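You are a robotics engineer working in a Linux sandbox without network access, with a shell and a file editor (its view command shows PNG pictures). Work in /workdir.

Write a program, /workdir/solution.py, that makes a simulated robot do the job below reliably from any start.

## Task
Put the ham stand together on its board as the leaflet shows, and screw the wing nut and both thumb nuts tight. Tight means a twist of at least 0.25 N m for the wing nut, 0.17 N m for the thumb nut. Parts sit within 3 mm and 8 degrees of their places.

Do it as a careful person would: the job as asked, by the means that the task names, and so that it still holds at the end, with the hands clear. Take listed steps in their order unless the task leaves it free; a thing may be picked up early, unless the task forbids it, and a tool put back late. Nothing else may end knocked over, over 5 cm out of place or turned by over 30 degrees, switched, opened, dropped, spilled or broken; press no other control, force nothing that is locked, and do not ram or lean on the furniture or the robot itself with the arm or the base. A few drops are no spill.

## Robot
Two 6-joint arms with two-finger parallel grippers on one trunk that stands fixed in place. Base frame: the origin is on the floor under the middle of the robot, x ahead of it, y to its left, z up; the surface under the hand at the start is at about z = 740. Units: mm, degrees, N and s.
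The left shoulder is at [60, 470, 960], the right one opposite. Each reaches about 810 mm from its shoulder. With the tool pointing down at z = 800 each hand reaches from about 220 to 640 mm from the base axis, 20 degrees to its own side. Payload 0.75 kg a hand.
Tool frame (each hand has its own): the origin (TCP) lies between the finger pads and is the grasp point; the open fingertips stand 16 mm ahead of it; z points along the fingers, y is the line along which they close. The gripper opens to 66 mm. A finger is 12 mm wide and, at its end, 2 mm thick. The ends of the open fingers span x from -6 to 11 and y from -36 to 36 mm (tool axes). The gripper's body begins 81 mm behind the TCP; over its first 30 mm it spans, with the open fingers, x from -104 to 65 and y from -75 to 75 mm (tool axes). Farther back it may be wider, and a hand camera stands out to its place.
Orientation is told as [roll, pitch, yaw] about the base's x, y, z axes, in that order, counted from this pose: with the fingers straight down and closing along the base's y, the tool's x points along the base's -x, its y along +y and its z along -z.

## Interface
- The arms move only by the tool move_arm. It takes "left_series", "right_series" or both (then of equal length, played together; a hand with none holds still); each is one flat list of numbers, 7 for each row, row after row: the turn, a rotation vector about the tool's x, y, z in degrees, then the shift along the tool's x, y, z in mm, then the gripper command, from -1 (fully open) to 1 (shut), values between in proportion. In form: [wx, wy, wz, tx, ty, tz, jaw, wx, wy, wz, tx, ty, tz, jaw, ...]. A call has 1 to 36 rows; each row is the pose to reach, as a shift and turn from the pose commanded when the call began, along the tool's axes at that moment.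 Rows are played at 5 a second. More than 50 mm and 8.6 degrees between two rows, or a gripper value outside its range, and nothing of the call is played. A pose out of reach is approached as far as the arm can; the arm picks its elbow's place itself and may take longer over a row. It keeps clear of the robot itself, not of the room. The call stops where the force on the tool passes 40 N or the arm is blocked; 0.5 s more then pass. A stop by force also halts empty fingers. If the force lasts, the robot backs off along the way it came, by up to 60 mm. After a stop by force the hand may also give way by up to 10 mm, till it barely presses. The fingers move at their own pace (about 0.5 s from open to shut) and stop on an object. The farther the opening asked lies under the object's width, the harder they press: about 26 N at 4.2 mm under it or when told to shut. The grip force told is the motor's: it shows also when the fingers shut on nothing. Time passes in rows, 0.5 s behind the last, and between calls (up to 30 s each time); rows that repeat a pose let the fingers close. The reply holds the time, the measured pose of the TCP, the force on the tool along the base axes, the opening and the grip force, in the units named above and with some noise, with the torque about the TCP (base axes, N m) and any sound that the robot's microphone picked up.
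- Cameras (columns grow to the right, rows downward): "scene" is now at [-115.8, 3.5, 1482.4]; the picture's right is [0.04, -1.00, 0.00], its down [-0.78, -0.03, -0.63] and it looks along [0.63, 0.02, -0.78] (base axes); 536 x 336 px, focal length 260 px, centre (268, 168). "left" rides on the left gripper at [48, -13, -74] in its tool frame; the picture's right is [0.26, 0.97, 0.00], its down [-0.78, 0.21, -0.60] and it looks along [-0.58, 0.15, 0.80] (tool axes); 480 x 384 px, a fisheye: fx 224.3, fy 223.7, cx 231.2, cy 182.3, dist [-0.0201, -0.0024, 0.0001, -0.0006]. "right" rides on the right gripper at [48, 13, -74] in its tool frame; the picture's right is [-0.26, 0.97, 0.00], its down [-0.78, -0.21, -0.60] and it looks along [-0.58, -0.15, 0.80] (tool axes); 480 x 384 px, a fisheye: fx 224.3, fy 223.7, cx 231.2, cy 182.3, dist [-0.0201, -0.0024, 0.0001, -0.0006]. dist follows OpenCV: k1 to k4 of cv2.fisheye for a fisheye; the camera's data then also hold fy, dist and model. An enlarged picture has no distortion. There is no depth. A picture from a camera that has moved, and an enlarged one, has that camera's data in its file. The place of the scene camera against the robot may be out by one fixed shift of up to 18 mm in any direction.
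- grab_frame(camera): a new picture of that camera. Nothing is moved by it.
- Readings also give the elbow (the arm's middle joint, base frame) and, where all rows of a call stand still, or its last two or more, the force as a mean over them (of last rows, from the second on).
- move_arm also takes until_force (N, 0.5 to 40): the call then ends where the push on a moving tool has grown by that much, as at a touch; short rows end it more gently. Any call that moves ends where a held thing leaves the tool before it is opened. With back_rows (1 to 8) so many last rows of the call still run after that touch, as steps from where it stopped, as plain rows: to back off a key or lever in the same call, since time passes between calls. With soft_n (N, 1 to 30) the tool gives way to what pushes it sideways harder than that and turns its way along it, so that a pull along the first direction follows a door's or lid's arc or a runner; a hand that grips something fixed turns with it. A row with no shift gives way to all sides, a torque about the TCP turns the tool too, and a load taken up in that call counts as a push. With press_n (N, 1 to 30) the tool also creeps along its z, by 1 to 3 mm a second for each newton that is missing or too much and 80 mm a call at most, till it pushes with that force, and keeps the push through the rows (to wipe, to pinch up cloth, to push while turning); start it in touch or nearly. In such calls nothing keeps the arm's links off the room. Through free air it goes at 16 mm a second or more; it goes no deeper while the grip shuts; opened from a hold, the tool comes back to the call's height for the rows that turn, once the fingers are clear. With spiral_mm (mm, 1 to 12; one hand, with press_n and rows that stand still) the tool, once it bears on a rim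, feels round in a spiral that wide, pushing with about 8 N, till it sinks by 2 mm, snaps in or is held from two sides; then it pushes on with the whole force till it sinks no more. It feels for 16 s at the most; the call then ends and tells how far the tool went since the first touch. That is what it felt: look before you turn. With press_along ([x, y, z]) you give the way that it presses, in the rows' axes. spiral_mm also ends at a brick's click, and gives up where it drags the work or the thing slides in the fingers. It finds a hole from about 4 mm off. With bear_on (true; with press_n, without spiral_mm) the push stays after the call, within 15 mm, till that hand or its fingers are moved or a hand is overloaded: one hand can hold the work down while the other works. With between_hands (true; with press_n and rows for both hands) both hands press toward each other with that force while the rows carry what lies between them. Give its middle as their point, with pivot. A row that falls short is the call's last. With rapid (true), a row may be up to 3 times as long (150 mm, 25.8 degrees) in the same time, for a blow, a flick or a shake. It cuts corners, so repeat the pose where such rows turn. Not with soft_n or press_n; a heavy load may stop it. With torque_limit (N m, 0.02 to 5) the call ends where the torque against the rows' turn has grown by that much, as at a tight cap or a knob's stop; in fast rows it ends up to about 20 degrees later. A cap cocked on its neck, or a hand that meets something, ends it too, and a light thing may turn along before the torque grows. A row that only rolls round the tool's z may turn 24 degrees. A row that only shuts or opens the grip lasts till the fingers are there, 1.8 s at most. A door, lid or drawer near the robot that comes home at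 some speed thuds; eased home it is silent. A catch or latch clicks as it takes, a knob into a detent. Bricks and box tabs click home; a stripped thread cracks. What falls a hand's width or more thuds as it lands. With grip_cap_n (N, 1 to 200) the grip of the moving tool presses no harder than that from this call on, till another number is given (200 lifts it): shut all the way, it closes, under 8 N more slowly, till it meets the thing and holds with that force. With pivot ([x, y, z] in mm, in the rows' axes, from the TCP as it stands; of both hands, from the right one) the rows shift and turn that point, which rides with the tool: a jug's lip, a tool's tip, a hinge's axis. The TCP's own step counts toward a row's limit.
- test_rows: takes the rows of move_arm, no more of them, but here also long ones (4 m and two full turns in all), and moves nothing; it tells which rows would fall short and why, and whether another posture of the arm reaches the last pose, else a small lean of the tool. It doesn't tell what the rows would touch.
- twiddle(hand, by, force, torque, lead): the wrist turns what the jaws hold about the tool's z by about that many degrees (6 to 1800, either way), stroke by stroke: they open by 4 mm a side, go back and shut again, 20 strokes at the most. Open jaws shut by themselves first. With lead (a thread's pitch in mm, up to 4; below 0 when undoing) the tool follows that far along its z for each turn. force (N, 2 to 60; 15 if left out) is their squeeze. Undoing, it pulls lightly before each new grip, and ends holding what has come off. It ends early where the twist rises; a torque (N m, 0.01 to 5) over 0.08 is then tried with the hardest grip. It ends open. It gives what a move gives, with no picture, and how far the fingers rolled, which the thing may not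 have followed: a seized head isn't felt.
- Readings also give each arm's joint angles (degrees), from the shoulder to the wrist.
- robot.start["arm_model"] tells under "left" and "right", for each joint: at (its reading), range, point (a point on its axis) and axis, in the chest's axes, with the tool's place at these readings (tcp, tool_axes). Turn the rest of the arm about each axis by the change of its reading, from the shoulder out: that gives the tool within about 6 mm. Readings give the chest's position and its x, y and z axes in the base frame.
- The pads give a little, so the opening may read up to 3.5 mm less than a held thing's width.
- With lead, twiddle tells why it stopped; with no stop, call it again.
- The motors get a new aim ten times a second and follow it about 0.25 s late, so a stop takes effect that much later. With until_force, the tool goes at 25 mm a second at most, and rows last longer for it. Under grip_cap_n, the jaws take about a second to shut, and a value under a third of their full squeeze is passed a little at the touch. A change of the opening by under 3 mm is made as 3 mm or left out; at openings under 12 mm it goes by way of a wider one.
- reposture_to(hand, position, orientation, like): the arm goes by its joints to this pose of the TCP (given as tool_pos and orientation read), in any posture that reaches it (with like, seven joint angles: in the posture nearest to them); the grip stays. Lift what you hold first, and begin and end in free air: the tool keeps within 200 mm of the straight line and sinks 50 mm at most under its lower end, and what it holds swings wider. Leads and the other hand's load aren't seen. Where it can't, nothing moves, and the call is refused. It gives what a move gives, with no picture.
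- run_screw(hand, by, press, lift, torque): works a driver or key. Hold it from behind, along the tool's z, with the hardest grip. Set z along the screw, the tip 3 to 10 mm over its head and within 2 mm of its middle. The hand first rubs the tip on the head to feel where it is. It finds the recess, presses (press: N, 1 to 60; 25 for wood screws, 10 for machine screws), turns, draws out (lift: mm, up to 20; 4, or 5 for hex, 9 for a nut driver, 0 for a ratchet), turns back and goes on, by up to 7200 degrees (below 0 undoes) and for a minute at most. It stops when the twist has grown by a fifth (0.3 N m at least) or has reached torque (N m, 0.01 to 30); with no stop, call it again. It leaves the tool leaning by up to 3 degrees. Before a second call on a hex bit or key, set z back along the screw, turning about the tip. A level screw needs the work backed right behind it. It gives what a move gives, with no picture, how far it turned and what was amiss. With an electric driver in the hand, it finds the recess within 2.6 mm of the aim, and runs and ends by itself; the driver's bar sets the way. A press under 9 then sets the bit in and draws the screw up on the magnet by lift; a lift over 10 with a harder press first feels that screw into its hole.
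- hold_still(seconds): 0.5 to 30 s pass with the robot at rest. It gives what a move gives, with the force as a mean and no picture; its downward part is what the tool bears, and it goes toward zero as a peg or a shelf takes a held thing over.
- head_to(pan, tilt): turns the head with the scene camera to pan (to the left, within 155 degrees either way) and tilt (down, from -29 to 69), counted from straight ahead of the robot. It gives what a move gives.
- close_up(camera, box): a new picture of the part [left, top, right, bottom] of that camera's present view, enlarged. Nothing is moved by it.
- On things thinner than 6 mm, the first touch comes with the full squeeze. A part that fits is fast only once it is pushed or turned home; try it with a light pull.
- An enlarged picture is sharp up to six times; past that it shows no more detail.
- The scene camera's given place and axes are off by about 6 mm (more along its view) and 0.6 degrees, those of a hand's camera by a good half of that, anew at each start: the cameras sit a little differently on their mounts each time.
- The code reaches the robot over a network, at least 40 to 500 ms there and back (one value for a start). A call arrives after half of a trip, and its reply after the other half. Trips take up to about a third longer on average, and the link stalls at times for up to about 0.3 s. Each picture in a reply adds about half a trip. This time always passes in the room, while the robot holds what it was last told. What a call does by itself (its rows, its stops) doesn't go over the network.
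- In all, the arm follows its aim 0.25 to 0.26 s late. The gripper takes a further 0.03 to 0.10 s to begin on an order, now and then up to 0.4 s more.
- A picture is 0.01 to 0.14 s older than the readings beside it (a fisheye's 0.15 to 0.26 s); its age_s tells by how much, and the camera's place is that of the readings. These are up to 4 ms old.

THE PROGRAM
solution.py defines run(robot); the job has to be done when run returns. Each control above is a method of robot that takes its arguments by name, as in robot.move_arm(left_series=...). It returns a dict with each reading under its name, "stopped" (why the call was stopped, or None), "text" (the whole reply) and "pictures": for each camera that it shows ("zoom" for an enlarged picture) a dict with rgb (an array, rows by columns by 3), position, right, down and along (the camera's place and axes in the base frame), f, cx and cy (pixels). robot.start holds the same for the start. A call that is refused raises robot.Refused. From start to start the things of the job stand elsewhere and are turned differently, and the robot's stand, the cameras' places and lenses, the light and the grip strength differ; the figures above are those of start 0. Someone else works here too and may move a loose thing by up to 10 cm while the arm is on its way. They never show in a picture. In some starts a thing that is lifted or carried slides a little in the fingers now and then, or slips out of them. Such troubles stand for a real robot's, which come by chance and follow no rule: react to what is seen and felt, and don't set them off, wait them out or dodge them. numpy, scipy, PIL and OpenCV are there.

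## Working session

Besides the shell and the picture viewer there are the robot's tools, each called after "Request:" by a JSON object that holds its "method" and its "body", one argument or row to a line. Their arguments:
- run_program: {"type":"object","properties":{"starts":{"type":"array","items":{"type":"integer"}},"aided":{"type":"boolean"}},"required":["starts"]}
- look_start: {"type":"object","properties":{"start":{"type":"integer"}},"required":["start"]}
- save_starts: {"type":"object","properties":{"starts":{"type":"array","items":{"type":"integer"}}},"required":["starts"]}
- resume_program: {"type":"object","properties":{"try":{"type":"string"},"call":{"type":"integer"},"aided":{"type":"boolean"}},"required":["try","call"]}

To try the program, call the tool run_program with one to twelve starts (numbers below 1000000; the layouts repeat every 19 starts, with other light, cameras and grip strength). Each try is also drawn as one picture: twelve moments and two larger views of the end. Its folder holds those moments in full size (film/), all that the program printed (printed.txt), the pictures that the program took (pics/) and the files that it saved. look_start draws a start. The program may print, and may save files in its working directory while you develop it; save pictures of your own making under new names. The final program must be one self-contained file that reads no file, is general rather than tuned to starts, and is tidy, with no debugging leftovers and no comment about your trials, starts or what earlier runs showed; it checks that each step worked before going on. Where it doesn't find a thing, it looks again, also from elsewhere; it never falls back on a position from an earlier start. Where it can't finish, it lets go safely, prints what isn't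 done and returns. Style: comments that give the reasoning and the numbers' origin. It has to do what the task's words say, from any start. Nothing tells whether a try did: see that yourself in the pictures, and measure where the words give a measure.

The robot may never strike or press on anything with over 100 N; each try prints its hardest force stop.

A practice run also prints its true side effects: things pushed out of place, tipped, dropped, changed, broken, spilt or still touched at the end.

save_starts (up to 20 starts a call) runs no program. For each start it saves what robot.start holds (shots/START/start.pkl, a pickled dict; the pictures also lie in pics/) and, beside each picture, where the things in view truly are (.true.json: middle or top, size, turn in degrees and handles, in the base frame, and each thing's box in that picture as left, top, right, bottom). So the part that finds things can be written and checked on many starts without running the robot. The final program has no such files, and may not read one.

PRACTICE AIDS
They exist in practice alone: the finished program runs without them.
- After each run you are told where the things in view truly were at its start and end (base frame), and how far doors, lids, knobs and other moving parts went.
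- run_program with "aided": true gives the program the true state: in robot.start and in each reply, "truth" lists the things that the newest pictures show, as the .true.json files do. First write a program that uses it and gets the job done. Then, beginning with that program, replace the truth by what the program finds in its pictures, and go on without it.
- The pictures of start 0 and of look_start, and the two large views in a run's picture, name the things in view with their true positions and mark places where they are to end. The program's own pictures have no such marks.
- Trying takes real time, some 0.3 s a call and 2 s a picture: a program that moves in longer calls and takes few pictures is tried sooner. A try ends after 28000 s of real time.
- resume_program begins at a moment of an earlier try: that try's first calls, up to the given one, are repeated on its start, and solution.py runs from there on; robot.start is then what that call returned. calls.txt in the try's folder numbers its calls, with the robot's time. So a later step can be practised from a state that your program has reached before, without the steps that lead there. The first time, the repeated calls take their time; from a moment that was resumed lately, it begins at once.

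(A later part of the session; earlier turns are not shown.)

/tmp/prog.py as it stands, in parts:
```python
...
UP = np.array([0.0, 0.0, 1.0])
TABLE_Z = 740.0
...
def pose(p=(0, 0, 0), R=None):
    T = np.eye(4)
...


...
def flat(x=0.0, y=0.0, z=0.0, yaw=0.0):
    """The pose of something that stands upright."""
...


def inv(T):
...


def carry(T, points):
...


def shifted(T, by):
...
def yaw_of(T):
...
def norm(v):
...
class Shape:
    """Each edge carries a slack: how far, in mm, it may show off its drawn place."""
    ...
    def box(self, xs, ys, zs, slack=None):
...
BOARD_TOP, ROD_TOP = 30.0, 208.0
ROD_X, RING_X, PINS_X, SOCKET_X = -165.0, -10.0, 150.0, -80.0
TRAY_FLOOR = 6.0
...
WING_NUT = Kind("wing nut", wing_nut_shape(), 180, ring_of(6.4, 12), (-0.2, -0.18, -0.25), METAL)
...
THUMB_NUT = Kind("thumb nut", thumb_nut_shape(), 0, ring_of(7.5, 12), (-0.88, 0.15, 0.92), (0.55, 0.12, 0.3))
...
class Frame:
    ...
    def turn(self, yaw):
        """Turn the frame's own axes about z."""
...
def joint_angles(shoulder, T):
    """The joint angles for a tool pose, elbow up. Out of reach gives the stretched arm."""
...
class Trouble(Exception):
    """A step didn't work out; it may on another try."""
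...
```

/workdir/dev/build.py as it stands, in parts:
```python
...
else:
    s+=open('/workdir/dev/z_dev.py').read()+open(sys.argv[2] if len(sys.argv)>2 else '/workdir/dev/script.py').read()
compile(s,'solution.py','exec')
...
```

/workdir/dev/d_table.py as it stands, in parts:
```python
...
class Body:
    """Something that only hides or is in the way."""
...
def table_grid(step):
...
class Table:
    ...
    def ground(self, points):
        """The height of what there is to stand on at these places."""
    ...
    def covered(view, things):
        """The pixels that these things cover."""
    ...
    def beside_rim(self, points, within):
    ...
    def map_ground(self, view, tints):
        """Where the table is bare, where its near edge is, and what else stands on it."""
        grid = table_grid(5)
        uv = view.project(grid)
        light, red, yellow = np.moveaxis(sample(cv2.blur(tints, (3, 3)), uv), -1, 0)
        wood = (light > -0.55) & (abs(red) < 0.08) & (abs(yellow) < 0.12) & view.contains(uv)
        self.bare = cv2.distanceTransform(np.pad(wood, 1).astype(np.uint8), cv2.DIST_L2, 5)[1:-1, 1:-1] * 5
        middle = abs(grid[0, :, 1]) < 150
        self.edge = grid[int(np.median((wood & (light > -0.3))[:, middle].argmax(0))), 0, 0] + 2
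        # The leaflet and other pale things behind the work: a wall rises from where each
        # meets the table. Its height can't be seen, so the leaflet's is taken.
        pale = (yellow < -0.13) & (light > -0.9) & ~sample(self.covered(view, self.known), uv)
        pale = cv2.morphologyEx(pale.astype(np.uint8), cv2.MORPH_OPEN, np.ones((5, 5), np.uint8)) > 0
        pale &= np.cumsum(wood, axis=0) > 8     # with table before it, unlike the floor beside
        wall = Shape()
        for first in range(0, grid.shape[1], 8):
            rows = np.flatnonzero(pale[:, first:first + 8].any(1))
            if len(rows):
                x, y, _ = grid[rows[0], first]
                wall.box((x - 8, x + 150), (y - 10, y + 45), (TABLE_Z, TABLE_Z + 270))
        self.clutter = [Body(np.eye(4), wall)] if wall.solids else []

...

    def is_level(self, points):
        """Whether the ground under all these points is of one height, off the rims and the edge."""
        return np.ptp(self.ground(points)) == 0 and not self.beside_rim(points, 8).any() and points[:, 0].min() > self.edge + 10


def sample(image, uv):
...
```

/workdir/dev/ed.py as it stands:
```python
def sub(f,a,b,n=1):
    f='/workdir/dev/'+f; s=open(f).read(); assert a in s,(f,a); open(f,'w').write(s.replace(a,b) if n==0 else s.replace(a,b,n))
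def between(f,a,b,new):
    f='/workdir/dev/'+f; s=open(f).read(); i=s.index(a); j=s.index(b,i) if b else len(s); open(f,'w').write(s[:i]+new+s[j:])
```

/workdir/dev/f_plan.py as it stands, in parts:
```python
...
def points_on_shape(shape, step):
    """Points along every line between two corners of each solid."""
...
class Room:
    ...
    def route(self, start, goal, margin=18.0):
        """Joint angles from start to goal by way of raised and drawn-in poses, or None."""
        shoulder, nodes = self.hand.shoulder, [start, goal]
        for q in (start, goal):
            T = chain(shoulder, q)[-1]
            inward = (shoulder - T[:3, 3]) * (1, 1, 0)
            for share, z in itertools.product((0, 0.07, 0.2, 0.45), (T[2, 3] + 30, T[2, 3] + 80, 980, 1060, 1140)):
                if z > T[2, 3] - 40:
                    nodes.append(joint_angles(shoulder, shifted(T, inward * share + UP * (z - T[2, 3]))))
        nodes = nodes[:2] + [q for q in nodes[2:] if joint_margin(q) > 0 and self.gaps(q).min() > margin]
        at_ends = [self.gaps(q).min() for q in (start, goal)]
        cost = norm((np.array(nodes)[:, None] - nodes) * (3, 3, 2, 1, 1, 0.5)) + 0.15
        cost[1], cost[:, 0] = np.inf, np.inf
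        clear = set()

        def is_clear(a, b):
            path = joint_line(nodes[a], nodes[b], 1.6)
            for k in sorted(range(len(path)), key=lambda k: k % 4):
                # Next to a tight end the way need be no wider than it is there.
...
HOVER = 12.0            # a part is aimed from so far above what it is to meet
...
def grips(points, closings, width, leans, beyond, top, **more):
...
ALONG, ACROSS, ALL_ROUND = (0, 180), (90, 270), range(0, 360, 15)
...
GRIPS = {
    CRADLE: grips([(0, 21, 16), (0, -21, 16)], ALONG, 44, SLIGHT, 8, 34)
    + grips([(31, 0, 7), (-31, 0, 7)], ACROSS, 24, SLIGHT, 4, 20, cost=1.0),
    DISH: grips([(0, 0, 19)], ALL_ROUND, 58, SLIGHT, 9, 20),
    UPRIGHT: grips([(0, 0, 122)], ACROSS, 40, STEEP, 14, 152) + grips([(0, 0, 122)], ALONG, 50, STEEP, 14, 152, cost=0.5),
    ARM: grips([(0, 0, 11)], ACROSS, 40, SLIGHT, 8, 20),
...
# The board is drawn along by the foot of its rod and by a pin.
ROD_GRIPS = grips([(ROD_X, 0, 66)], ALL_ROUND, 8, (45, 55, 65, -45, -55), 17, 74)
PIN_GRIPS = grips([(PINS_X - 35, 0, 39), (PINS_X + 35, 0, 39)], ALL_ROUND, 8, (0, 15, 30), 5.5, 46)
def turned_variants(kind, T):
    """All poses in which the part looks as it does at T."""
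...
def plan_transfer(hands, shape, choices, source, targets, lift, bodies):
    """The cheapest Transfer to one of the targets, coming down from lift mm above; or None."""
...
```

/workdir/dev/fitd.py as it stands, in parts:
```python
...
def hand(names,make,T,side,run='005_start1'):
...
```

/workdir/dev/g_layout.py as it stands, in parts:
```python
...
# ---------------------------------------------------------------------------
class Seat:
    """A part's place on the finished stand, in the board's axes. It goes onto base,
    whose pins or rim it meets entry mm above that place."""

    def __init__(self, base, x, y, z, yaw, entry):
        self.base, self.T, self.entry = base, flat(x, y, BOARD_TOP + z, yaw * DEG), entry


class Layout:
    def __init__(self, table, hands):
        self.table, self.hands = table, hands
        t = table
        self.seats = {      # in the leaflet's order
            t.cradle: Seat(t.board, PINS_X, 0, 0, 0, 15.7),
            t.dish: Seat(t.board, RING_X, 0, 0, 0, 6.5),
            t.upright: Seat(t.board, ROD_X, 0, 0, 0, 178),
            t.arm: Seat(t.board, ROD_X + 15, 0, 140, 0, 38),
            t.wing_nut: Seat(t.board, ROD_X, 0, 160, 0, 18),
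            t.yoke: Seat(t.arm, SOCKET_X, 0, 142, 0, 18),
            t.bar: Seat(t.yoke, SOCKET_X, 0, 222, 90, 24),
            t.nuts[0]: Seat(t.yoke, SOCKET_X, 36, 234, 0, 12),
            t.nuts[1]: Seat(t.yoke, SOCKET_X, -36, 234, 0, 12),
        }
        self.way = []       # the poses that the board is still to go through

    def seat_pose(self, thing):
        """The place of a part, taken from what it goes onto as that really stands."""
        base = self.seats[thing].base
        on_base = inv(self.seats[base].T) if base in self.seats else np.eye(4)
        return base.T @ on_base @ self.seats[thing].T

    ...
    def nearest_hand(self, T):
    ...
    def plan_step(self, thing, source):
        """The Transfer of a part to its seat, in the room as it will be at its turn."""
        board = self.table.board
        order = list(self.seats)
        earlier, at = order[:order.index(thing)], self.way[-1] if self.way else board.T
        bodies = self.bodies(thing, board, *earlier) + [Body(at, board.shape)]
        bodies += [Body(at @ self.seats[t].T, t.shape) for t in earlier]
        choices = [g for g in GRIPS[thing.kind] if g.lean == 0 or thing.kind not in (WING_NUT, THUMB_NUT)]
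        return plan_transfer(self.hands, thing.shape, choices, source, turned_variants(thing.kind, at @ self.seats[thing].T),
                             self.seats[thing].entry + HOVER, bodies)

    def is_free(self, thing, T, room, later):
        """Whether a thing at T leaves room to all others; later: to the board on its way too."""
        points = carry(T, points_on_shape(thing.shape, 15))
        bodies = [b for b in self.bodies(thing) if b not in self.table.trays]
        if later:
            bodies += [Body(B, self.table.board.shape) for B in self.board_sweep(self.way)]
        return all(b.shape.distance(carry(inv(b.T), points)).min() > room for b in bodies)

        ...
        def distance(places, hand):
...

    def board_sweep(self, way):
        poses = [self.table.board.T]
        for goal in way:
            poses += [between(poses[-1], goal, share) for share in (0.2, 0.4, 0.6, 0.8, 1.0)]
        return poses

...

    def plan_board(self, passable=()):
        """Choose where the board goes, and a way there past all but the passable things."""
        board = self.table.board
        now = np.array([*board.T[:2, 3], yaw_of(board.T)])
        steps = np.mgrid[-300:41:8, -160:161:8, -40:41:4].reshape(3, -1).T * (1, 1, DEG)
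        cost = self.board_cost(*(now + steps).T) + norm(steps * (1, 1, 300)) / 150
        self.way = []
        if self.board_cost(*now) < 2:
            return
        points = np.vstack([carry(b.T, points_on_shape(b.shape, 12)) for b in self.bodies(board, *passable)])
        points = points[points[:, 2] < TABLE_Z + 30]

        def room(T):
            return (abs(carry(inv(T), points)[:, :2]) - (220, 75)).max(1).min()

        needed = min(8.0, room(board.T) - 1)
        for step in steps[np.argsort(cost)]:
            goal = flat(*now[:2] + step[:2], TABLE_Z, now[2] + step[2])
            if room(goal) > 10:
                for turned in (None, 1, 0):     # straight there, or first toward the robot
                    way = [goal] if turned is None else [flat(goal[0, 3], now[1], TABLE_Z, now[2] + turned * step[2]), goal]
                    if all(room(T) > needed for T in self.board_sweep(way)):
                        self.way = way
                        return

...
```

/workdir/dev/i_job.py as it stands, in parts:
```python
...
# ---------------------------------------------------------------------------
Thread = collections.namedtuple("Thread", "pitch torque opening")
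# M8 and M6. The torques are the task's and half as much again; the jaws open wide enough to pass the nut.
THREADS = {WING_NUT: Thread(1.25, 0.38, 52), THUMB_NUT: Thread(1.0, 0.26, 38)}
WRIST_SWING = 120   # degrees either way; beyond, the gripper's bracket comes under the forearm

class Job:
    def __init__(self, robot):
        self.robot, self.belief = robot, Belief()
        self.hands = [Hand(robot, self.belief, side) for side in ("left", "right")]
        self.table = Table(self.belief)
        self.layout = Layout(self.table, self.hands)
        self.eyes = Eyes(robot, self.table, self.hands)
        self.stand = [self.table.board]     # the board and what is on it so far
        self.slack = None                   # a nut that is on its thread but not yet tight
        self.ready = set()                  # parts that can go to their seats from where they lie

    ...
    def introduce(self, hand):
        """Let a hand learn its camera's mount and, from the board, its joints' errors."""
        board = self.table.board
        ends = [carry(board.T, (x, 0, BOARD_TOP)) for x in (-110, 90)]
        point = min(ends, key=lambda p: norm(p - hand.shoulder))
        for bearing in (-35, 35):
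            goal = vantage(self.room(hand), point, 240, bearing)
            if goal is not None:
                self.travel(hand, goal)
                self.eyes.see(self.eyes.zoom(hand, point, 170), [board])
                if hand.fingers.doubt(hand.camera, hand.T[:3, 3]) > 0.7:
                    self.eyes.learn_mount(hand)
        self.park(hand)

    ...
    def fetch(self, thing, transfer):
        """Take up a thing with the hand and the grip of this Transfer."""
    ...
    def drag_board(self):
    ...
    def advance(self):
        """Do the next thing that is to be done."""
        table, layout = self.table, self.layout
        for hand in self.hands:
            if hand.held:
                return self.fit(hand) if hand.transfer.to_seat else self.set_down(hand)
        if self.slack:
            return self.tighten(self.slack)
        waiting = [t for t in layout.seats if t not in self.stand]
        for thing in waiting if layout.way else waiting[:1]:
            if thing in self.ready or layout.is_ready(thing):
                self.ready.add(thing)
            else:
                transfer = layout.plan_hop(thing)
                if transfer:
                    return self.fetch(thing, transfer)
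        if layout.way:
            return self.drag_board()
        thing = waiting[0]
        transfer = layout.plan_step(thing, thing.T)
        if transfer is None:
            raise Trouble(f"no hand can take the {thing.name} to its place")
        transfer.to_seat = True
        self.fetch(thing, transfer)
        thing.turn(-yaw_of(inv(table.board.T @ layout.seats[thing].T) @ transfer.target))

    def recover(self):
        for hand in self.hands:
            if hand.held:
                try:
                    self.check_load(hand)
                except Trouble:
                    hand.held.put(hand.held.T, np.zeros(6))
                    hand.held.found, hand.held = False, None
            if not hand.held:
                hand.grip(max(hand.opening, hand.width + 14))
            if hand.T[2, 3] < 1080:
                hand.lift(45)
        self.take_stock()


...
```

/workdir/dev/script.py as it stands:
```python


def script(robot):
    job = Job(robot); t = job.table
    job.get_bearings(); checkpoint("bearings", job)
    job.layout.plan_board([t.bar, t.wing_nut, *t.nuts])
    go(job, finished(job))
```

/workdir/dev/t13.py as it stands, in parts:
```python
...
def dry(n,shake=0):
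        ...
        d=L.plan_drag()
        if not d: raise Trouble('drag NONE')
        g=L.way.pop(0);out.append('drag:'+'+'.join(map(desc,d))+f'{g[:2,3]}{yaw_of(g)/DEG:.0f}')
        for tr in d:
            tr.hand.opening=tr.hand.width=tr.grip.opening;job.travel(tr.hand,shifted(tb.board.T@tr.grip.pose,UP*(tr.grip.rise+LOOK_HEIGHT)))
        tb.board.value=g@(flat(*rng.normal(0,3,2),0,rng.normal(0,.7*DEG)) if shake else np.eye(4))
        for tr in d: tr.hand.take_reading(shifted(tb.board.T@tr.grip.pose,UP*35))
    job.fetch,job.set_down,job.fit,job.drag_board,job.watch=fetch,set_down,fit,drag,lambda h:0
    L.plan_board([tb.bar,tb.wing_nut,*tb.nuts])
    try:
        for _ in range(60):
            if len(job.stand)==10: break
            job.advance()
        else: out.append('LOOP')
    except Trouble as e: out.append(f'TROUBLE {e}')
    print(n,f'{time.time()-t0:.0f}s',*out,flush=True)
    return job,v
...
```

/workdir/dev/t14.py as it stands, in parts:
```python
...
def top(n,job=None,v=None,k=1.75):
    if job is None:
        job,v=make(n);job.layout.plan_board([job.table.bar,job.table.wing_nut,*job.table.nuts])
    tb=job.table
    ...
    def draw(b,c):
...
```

```bash
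cd /workdir/dev && python3 - <<'EOF'
from ed import *
f='f_plan.py'
sub(f,"ROD_GRIPS = grips([(ROD_X, 0, 66)], ALL_ROUND, 8, (45, 55, 65, -45, -55), 17, 74)",
"ROD_GRIPS = [g for z in (70, 90) for g in grips([(ROD_X, 0, z)], ALL_ROUND, 8, (55, -45, -55), 17, z + 8, cost=z / 20 - 3.5)]")
sub(f,'''                    nodes.append(joint_angles(shoulder, shifted(T, inward * share + UP * (z - T[2, 3]))))
''','''                    nodes.append(joint_angles(shoulder, shifted(T, inward * share + UP * (z - T[2, 3]))))
            nodes += [joint_angles(shoulder, T @ pose(UP * -back)) for back in (40, 80)]
''')
f='d_table.py'
between(f,"        # The leaflet and other pale things","    def is_level(",'''        # Pale things behind the work rise from where they meet the table: behind the board
        # the leaflet (265 high), beside it the wash basket (80 high, and its load).
        pale = (yellow < -0.13) & (light > -0.9) & ~sample(self.covered(view, self.known), uv)
        pale = cv2.morphologyEx(pale.astype(np.uint8), cv2.MORPH_OPEN, np.ones((5, 5), np.uint8)) > 0
        pale &= np.cumsum(wood, axis=0) > 8     # with table before it, unlike the floor beside
        wall = Shape()
        for first in range(0, grid.shape[1], 8):
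            rows = np.flatnonzero(pale[:, first:first + 8].any(1))
            if len(rows):
                x, y, _ = grid[rows[0], first]
                height = 270 if abs(y + 20 - self.board.T[1, 3]) < 290 else 100
                wall.box((x - 4, x + 150), (y - 25, y + 60), (TABLE_Z, TABLE_Z + height))
        self.clutter = [Body(np.eye(4), wall)] if wall.solids else []

    def free_places(self, room):
        """Places on the bare table, a tray's floor or the board with so much level room about them."""
        places = table_grid(5)[::3, ::3].reshape(-1, 3)
        places[:, 2] = self.ground(places)
        on_table = (places[:, 2] == TABLE_Z) & (self.bare[::3, ::3].ravel() > room)
        on_tray = (places[:, 2] == TABLE_Z + TRAY_FLOOR) & ~self.beside_rim(places, room + 3)
        on_board = (abs(carry(inv(self.board.T), places)[:, :2]) < (220 - room, 75 - room)).all(1)
        return places[on_table | on_tray | on_board]

''')
f='g_layout.py'
between(f,"    def is_free(","    def board_sweep(",'''    def is_swept(self, thing, T):
        """Whether the board, on its way, would come too close to a thing at T."""
        points = carry(T, points_on_shape(thing.shape, 15))
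        poses = self.board_sweep(self.way)
        gaps = [self.table.board.shape.distance(carry(inv(B), points)).min() for B in poses]
        return min(gaps) < min(gaps[0] - 2, 20)

    def is_free(self, thing, T):
        """Whether a thing at T leaves room for the fingers, and for the parts that are still to come."""
        t, points = self.table, carry(T, points_on_shape(thing.shape, 15))
        on_board = T[2, 3] > TABLE_Z + BOARD_TOP / 2
        bodies = self.bodies(thing, *t.trays, t.board if on_board else None)
        bodies += [Body(t.board.T @ seat.T, part.shape) for part, seat in self.seats.items()]
        return (not (on_board and self.way) and not self.is_swept(thing, T)
                and all(b.shape.distance(carry(inv(b.T), points)).min() > 25 for b in bodies))

    def spots(self, thing, hands):
        """Free poses for a thing that these hands reach, the handiest first, no two close together."""
        places = self.table.free_places(min(thing.kind.radius, 40) + 8)
        reach = np.array([norm((places - hand.shoulder)[:, :2]) for hand in hands])
        cost = (np.maximum(0, abs(reach - 390) - 70) ** 2).sum(0) / 100 + 0.1 * norm(places - thing.T[:3, 3])
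        tried, ahead = [], yaw_of(self.table.board.T)
        for k in np.argsort(cost):
            if len(tried) < 10 and reach[:, k].max() < 680 and all(norm(places[k] - other) > 35 for other in tried):
                for yaw in (ahead + np.pi / 2, ahead) if thing.kind.period else (0,):
                    T = flat(*places[k], yaw)
                    if self.table.is_level(carry(T, np.vstack(thing.shape.corners))) and self.is_free(thing, T):
                        tried.append(places[k])
                        yield T

    def plan_move(self, thing, spots):
        """A cheap Transfer of a thing to one of the first spots that a hand can take it to."""
        plans = (plan_transfer(self.hands, thing.shape, GRIPS[thing.kind], thing.T, turned_variants(thing.kind, T),
                               HOVER, self.bodies(thing)) for T in spots)
        return min(itertools.islice(filter(None, plans), 3), key=lambda p: p.cost, default=None)

    def plan_hop(self, thing):
        """The next Transfer on a part's way to a place from which it can go to its seat."""
        def is_handy(T):
            step = self.plan_step(thing, T)
            return step is not None and step.cost < AWKWARD

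        giver, taker = self.nearest_hand(thing.T), self.nearest_hand(self.seat_pose(thing, planned=True))
        for hands in ([taker], [giver, taker]):
            if norm((thing.T[:3, 3] - hands[0].shoulder)[:2]) < 700:
                transfer = self.plan_move(thing, filter(is_handy, self.spots(thing, hands)))
                if transfer:
                    return transfer
        if norm((thing.T[:3, 3] - taker.shoulder)[:2]) > 640:     # half way, for the other hand to take over
            return self.plan_move(thing, self.spots(thing, [giver, taker]))
        return None

''')
sub(f,'''    def seat_pose(self, thing):
        """The place of a part, taken from what it goes onto as that really stands."""
        base = self.seats[thing].base
''','''    def seat_pose(self, thing, planned=False):
        """The place of a part: by the plan, or taken from what it goes onto as that really stands."""
        base = self.table.board if planned else self.seats[thing].base
''')
between(f,"        board = self.table.board\n        order = list","    def is_swept(",'''        order = list(self.seats)
        earlier = order[:order.index(thing)]
        bodies = self.bodies(thing, *earlier) + [Body(self.seat_pose(t, planned=True), t.shape) for t in earlier]
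        choices = [g for g in GRIPS[thing.kind] if g.lean == 0 or thing.kind not in THREADS]
        targets = turned_variants(thing.kind, self.seat_pose(thing, planned=True))
        return plan_transfer(self.hands, thing.shape, choices, source, targets, self.seats[thing].entry + HOVER, bodies)

''')
sub(f,'''class Seat:''','''AWKWARD = 7.0       # a Transfer that costs more has little room or reach to spare
Thread = collections.namedtuple("Thread", "pitch torque opening")
# M8 and M6. The torques are the task's and half as much again; the jaws open wide enough to pass the nut.
THREADS = {WING_NUT: Thread(1.25, 0.38, 52), THUMB_NUT: Thread(1.0, 0.26, 38)}


class Seat:''')
f='i_job.py'
between(f,'Thread = collections','WRIST_SWING =','')
between(f,"        waiting = [t for t in layout.seats","    def recover(",'''        waiting = [t for t in layout.seats if t not in self.stand]
        if layout.way:
            for thing in waiting:
                if layout.is_swept(thing, thing.T):
                    transfer = layout.plan_move(thing, layout.spots(thing, [layout.nearest_hand(thing.T)]))
                    return self.fetch(thing, transfer) if transfer else layout.plan_board(fixed=thing)
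            return self.drag_board()
        # Once the yoke is up, no arm can reach across the stand: the last parts are passed over before.
        for thing in waiting if waiting[0] is table.yoke else waiting[:1]:
            if thing not in self.ready:
                step = layout.plan_step(thing, thing.T)
                if (step is None or step.cost > AWKWARD + 3) and self.hops[thing] < 5:
                    transfer = layout.plan_hop(thing)
                    if transfer and (step is None or transfer.cost < step.cost - 2):
                        self.hops[thing] += 1
                        return self.fetch(thing, transfer)
                self.ready.add(thing)
        thing = waiting[0]
        transfer = layout.plan_step(thing, thing.T)
        if transfer is None:
            self.ready.clear()
            raise Trouble(f"no hand can take the {thing.name} to its place")
        transfer.to_seat = True
        self.fetch(thing, transfer)
        thing.turn(-yaw_of(inv(layout.seat_pose(thing, planned=True)) @ transfer.target))

''')
sub(f,"        self.ready = set() ","        self.hops = collections.Counter()   # how often each part has been moved about\n        self.ready = set() ")
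f='g_layout.py'
sub(f,'''    def plan_board(self, passable=()):
        """Choose where the board goes, and a way there past all but the passable things."""
        board = self.table.board
''','''    def plan_board(self, fixed=None):
        """Choose where the board goes, and a way there past all but the small parts that can be moved."""
        board = self.table.board
        self.movable = [t for t in self.movable if t is not fixed]
''')
sub(f,"self.bodies(board, *passable)","self.bodies(board, *self.movable)")
sub(f,"        self.way = []       # the poses","        self.movable = [t.bar, t.wing_nut, *t.nuts]\n        self.way = []       # the poses")
sub('t13.py',"L.plan_board([tb.bar,tb.wing_nut,*tb.nuts])","L.plan_board()")
sub('t14.py',"plan_board([job.table.bar,job.table.wing_nut,*job.table.nuts])","plan_board()")
sub('script.py',"plan_board([t.bar, t.wing_nut, *t.nuts])","plan_board()")
EOF
cat > dry.sh <<'EOF'
#!/bin/bash
cd /workdir/dev; s=$1; shift; a=(); b=(); for n in "$@"; do if [ ${#a[@]} -le ${#b[@]} ]; then a+=($n); else b+=($n); fi; done
python3 t13.py $s ${a[@]} > /tmp/a.txt 2>&1 & sleep 1; python3 t13.py $s ${b[@]} > /tmp/b.txt 2>&1; wait
cat /tmp/a.txt /tmp/b.txt | sort -n | sed 's/\. / /g; s/\.\]/]/g; s/ 740\]/]/g; s/  */ /g; s/\[ /[/g' | cut -c1-330
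EOF
chmod +x dry.sh; ./dry.sh 0 $(seq 0 18)
```

```text
0 11s cla:r0w20c4[340 -555 ] drag:l55w8c4+r0w8c2[344 2]-89 cra:r12w24c10 dis:l0w58c2 upr:l0w40c1 arm:l0w40c3 win:l0w41c4 cla:r0w20c4[340 -60 770] thu:r24w24c5[295 60 770] ^ TROUBLE the right hand finds no free way
1 9s drag:l55w8c4+r0w8c2[315 75]-88 cra:r0w44c5 dis:l0w58c2 upr:l0w40c1 arm:l0w40c3 win:l0w17c5 cla:r0w20c7[295 15 770] yok:r45w11c2 cla:l0w20c2 TROUBLE no hand can take the thumb nut to its place
2 25s drag:l55w8c4+r0w8c2[345 0]-89 cra:r12w44c4 dis:l0w58c2 upr:l0w40c1 arm:l0w40c3 win:l36w17c7[505 345 746] win:l0w17c4 cla:r0w20c4[340 -60 770] thu:r24w24c7[295 60 770] yok:r30w11c2 cla:l12w20c4 TROUBLE no hand can take the thumb nut to its place
3 27s cla:r0w20c4[520 -555 ] drag:l55w8c4+r0w8c2[348 3]-88 cra:r12w44c4 dis:l12w58c2 upr:l0w40c1 arm:l0w40c3 win:l0w41c4 cla:r0w20c3[340 -60 770] thu:r24w24c5[295 60 770] thu:l36w24c6[400 315 746] thu:r24w24c4[295 60 770] thu:l36w24c6[475 270 746] yok:r30w11c2 cla:l12w20c4 thu:l0w24c3 thu:l0w24c3
4 41s drag:l55w8c4+r0w8c3[303 88]-90 cra:r0w44c4 dis:l0w58c2 upr:l0w40c1 arm:l0w40c4 win:l0w41c4 cla:r0w20c6[295 30 770] thu:r0w24c4[250 -180 ] thu:r0w24c3[250 -180 ] thu:r0w24c3[250 -180 ] thu:r0w24c3[250 -180 ] thu:r0w24c3[250 -180 ] thu:r24w24c8[250 135 770] thu:l24w24c7[370 420 746] ^ TROUBLE the left hand finds no free way
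5 13s cla:r0w20c4[430 -300 746] drag:l55w8c4+r15w8c6[360 77]-91 cra:r-12w44c5 dis:l0w58c1 upr:l0w40c1 arm:l0w40c3 win:l36w17c7[430 375 746] win:l0w17c4 cla:r0w20c4[340 15 770] thu:r36w24c7[310 135 770] thu:l36w24c5[430 375 746] thu:r24w24c7[310 135 770] ^ TROUBLE the right hand finds no free way
6 23s drag:l55w8c4+r0w8c2[307 69]-90 cra:r12w44c4 dis:l0w58c1 upr:l0w40c1 arm:l0w40c3 win:l0w41c4 cla:r0w20c9[295 15 770] thu:r36w24c10[340 135 770] thu:r36w24c12[265 135 770] ^ TROUBLE the right hand finds no free way
7 29s drag:l55w8c4+r0w8c2[349 3]-87 cra:r12w44c4 dis:l0w58c2 upr:l0w40c1 arm:l0w40c3 win:l0w17c6 cla:r12w20c6[340 -60 770] thu:r24w24c6[295 45 770] thu:l24w24c6[445 270 746] thu:r24w24c5[295 45 770] thu:l24w24c6[490 300 746] yok:r30w11c2 cla:l12w20c4 thu:l0w24c3 thu:l0w24c3
8 13s cla:r0w20c6[265 -150 ] drag:l55w8c4+r0w8c2[358 32]-82 cra:r12w44c4 dis:l0w58c1 upr:l0w40c1 arm:l0w40c2 win:l0w17c4 thu:r12w24c4[310 -15 770] thu:r0w24c4[250 -45] yok:r45w11c2 cla:l24w20c9 thu:l0w24c3 thu:l0w24c3
9 10s drag:l55w8c4+r0w8c2[343 4]-89 cra:r12w44c4 dis:l0w58c2 upr:l0w40c1 arm:l0w40c2 win:l0w17c5 cla:r12w20c7[340 -60 770] thu:r24w24c6[295 60 770] ^ TROUBLE the right hand finds no free way
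10 29s drag:l55w8c4+r0w8c2[315 10]-91 cra:r12w44c4 dis:l0w58c2 upr:l0w40c1 arm:l0w40c3 win:l0w41c4 cla:r0w20c7[295 -45 770] thu:r36w24c7[370 60 770] thu:l36w24c6[370 315 746] thu:r24w24c9[370 60 770] thu:l36w24c6[430 315 746] yok:r30w11c2 cla:l12w20c4 thu:l0w24c3 thu:l0w24c3
11 31s drag:l55w8c4+r0w8c2[311 5]-89 cra:r12w44c4 dis:l0w58c2 upr:l0w40c1 arm:l0w40c3 win:l0w41c4 cla:r0w20c7[295 -60 770] thu:r36w24c8[265 60 770] thu:r36w24c7[355 75 770] thu:l36w24c6[355 315 746] yok:r30w11c2 cla:l12w20c4 TROUBLE no hand can take the thumb nut to its place
12 4s drag:l55w8c4+r0w8c2[308 75]-90 cra:r0w44c4 dis:l0w58c2 upr:l0w40c1 arm:l0w40c3 TROUBLE no hand can take the wing nut to its place
13 45s thu:r12w24c4[355 -585 ] drag:l55w8c4+r0w8c2[291 -48]-90 cra:r12w44c4 dis:l12w58c2 upr:l0w40c1 arm:l0w40c3 win:l0w41c4 thu:r0w24c4[250 -90 770] thu:l0w24c5[400 225 746] thu:r0w24c3[250 -90 770] thu:l0w24c5[355 255 746] yok:r15w11c1 cla:r24w20c8 thu:l0w24c3 MARGIN1 thu:l0w24c3
14 1s drag:l15w8c6+r55w8c10[429 -50]50 cra:r0w44c4[295 30] ^ TROUBLE the right hand finds no free way
15 8s drag:l55w8c4+r0w8c2[356 43]-91 cra:r12w44c4 dis:l0w58c2 upr:l0w40c1 arm:l0w40c3 win:l0w41c4 cla:r0w20c5[340 -15 770] thu:r24w24c7[310 105 770] ^ TROUBLE the right hand finds no free way
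16 26s cla:r0w20c6[325 -525 ] drag:l55w8c3+r0w8c2[347 -0]-87 cra:r12w44c4 dis:l24w58c3 upr:l0w40c1 arm:l0w40c3 win:l-12w41c10[520 390 746] win:l0w41c5 cla:r0w20c5[340 -60 770] thu:r24w24c6[295 45 770] thu:l24w24c6[445 270 746] ^ thu:r24w24c6[295 45 770] thu:l24w24c6[400 300 746] ^ yok:r30w11c2 cla:l12w20c4 thu:l0w24c3 thu:l0w24c
17 28s drag:l55w8c4+r0w8c2[300 -42]-92 cra:r12w44c4 dis:l12w58c2 upr:l0w40c1 arm:l0w40c3 win:l0w17c4 cla:r0w20c5[295 -105 770] thu:r36w24c7[355 60 770] thu:l36w24c6[400 225 746] thu:r36w24c7[355 60 770] thu:l36w24c6[355 270 746] yok:r15w11c1 cla:r24w20c6 thu:l0w24c4 MARGIN-2 thu:l0w24c3
18 42s drag:l55w8c4+r0w8c2[313 62]-91 cra:r12w44c4 dis:l0w58c2 upr:l0w40c1 arm:l0w40c3 win:l0w41c8 cla:r0w20c8[295 0 770] thu:r36w24c7[520 -15] thu:r36w24c7[520 -15] thu:r36w24c7[520 -15] thu:r36w24c7[520 -15] thu:r36w24c7[520 -15] thu:r36w24c9[265 120 770] yok:r45w11c2 cla:l0w20c2 TROUBLE no hand can take the thumb nut to its p
```

```bash
cd /workdir; ls -la dev; wc -l dev/*.py
```

```text
total 336
drwxr-xr-x 2 agent agent  4096 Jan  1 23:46 .
drwxr-xr-x 7 agent agent  4096 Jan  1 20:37 ..
-rw-r--r-- 1 agent agent  5758 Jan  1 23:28 a_geom.py
-rw-r--r-- 1 agent agent  5212 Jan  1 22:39 b_shapes.py
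-rw-r--r-- 1 agent agent   483 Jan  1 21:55 build.py
-rw-r--r-- 1 agent agent 13547 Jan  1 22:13 c_vision.py
-rw-r--r-- 1 agent agent 76074 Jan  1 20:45 cams.pkl
-rw-r--r-- 1 agent agent 11758 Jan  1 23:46 d_table.py
-rw-r--r-- 1 agent agent  1219 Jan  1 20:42 dims.py
-rwxr-xr-x 1 agent agent   360 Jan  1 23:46 dry.sh
-rw-r--r-- 1 agent agent 14345 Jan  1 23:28 e_hand.py
-rw-r--r-- 1 agent agent   297 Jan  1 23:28 ed.py
-rw-r--r-- 1 agent agent 12482 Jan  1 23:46 f_plan.py
-rw-r--r-- 1 agent agent  3238 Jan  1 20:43 fitd.py
-rw-r--r-- 1 agent agent  9578 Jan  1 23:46 g_layout.py
-rw-r--r-- 1 agent agent  4845 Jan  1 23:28 h_eyes.py
-rw-r--r-- 1 agent agent 20590 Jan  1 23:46 i_job.py
-rw-r--r-- 1 agent agent   856 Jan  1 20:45 kin.py
-rwxr-xr-x 1 agent agent   360 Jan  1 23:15 lg.sh
-rw-r--r-- 1 agent agent   382 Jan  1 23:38 off.py
-rw-r--r-- 1 agent agent   952 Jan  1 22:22 s_drag.py
-rw-r--r-- 1 agent agent  1806 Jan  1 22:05 s_fric.py
-rw-r--r-- 1 agent agent   164 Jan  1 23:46 script.py
-rw-r--r-- 1 agent agent  4252 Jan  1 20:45 shapes_d.py
-rw-r--r-- 1 agent agent   681 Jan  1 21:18 surv.py
-rw-r--r-- 1 agent agent  1463 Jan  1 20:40 t1.py
-rw-r--r-- 1 agent agent  2225 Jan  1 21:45 t10.py
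-rw-r--r-- 1 agent agent  3834 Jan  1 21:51 t11.py
-rw-r--r-- 1 agent agent   642 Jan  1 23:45 t12.py
-rw-r--r-- 1 agent agent  3221 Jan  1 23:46 t13.py
-rw-r--r-- 1 agent agent  1039 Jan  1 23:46 t14.py
-rw-r--r-- 1 agent agent  1884 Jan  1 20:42 t2.py
-rw-r--r-- 1 agent agent   634 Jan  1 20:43 t3.py
-rw-r--r-- 1 agent agent  1272 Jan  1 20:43 t4.py
-rw-r--r-- 1 agent agent  1346 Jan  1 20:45 t5.py
-rw-r--r-- 1 agent agent  1627 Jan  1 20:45 t6.py
-rw-r--r-- 1 agent agent  2896 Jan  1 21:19 t7.py
-rw-r--r-- 1 agent agent  1415 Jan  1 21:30 t8.py
-rw-r--r-- 1 agent agent  1021 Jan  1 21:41 t9.py
-rw-r--r-- 1 agent agent   457 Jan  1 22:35 vs.py
-rw-r--r-- 1 agent agent  1528 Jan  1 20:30 x0.py
-rw-r--r-- 1 agent agent   117 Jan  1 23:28 x1.py
-rw-r--r-- 1 agent agent  5444 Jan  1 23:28 z_dev.py
   166 dev/a_geom.py
   140 dev/b_shapes.py
     9 dev/build.py
   285 dev/c_vision.py
   215 dev/d_table.py
    24 dev/dims.py
   304 dev/e_hand.py
     4 dev/ed.py
   247 dev/f_plan.py
    51 dev/fitd.py
   172 dev/g_layout.py
    91 dev/h_eyes.py
   410 dev/i_job.py
    15 dev/kin.py
     9 dev/off.py
    14 dev/s_drag.py
    25 dev/s_fric.py
     7 dev/script.py
    69 dev/shapes_d.py
    12 dev/surv.py
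    32 dev/t1.py
    35 dev/t10.py
    60 dev/t11.py
    10 dev/t12.py
    55 dev/t13.py
    18 dev/t14.py
    21 dev/t2.py
     7 dev/t3.py
    15 dev/t4.py
    20 dev/t5.py
    25 dev/t6.py
    44 dev/t7.py
    20 dev/t8.py
    13 dev/t9.py
     5 dev/vs.py
    29 dev/x0.py
     5 dev/x1.py
   146 dev/z_dev.py
  2829 total
```

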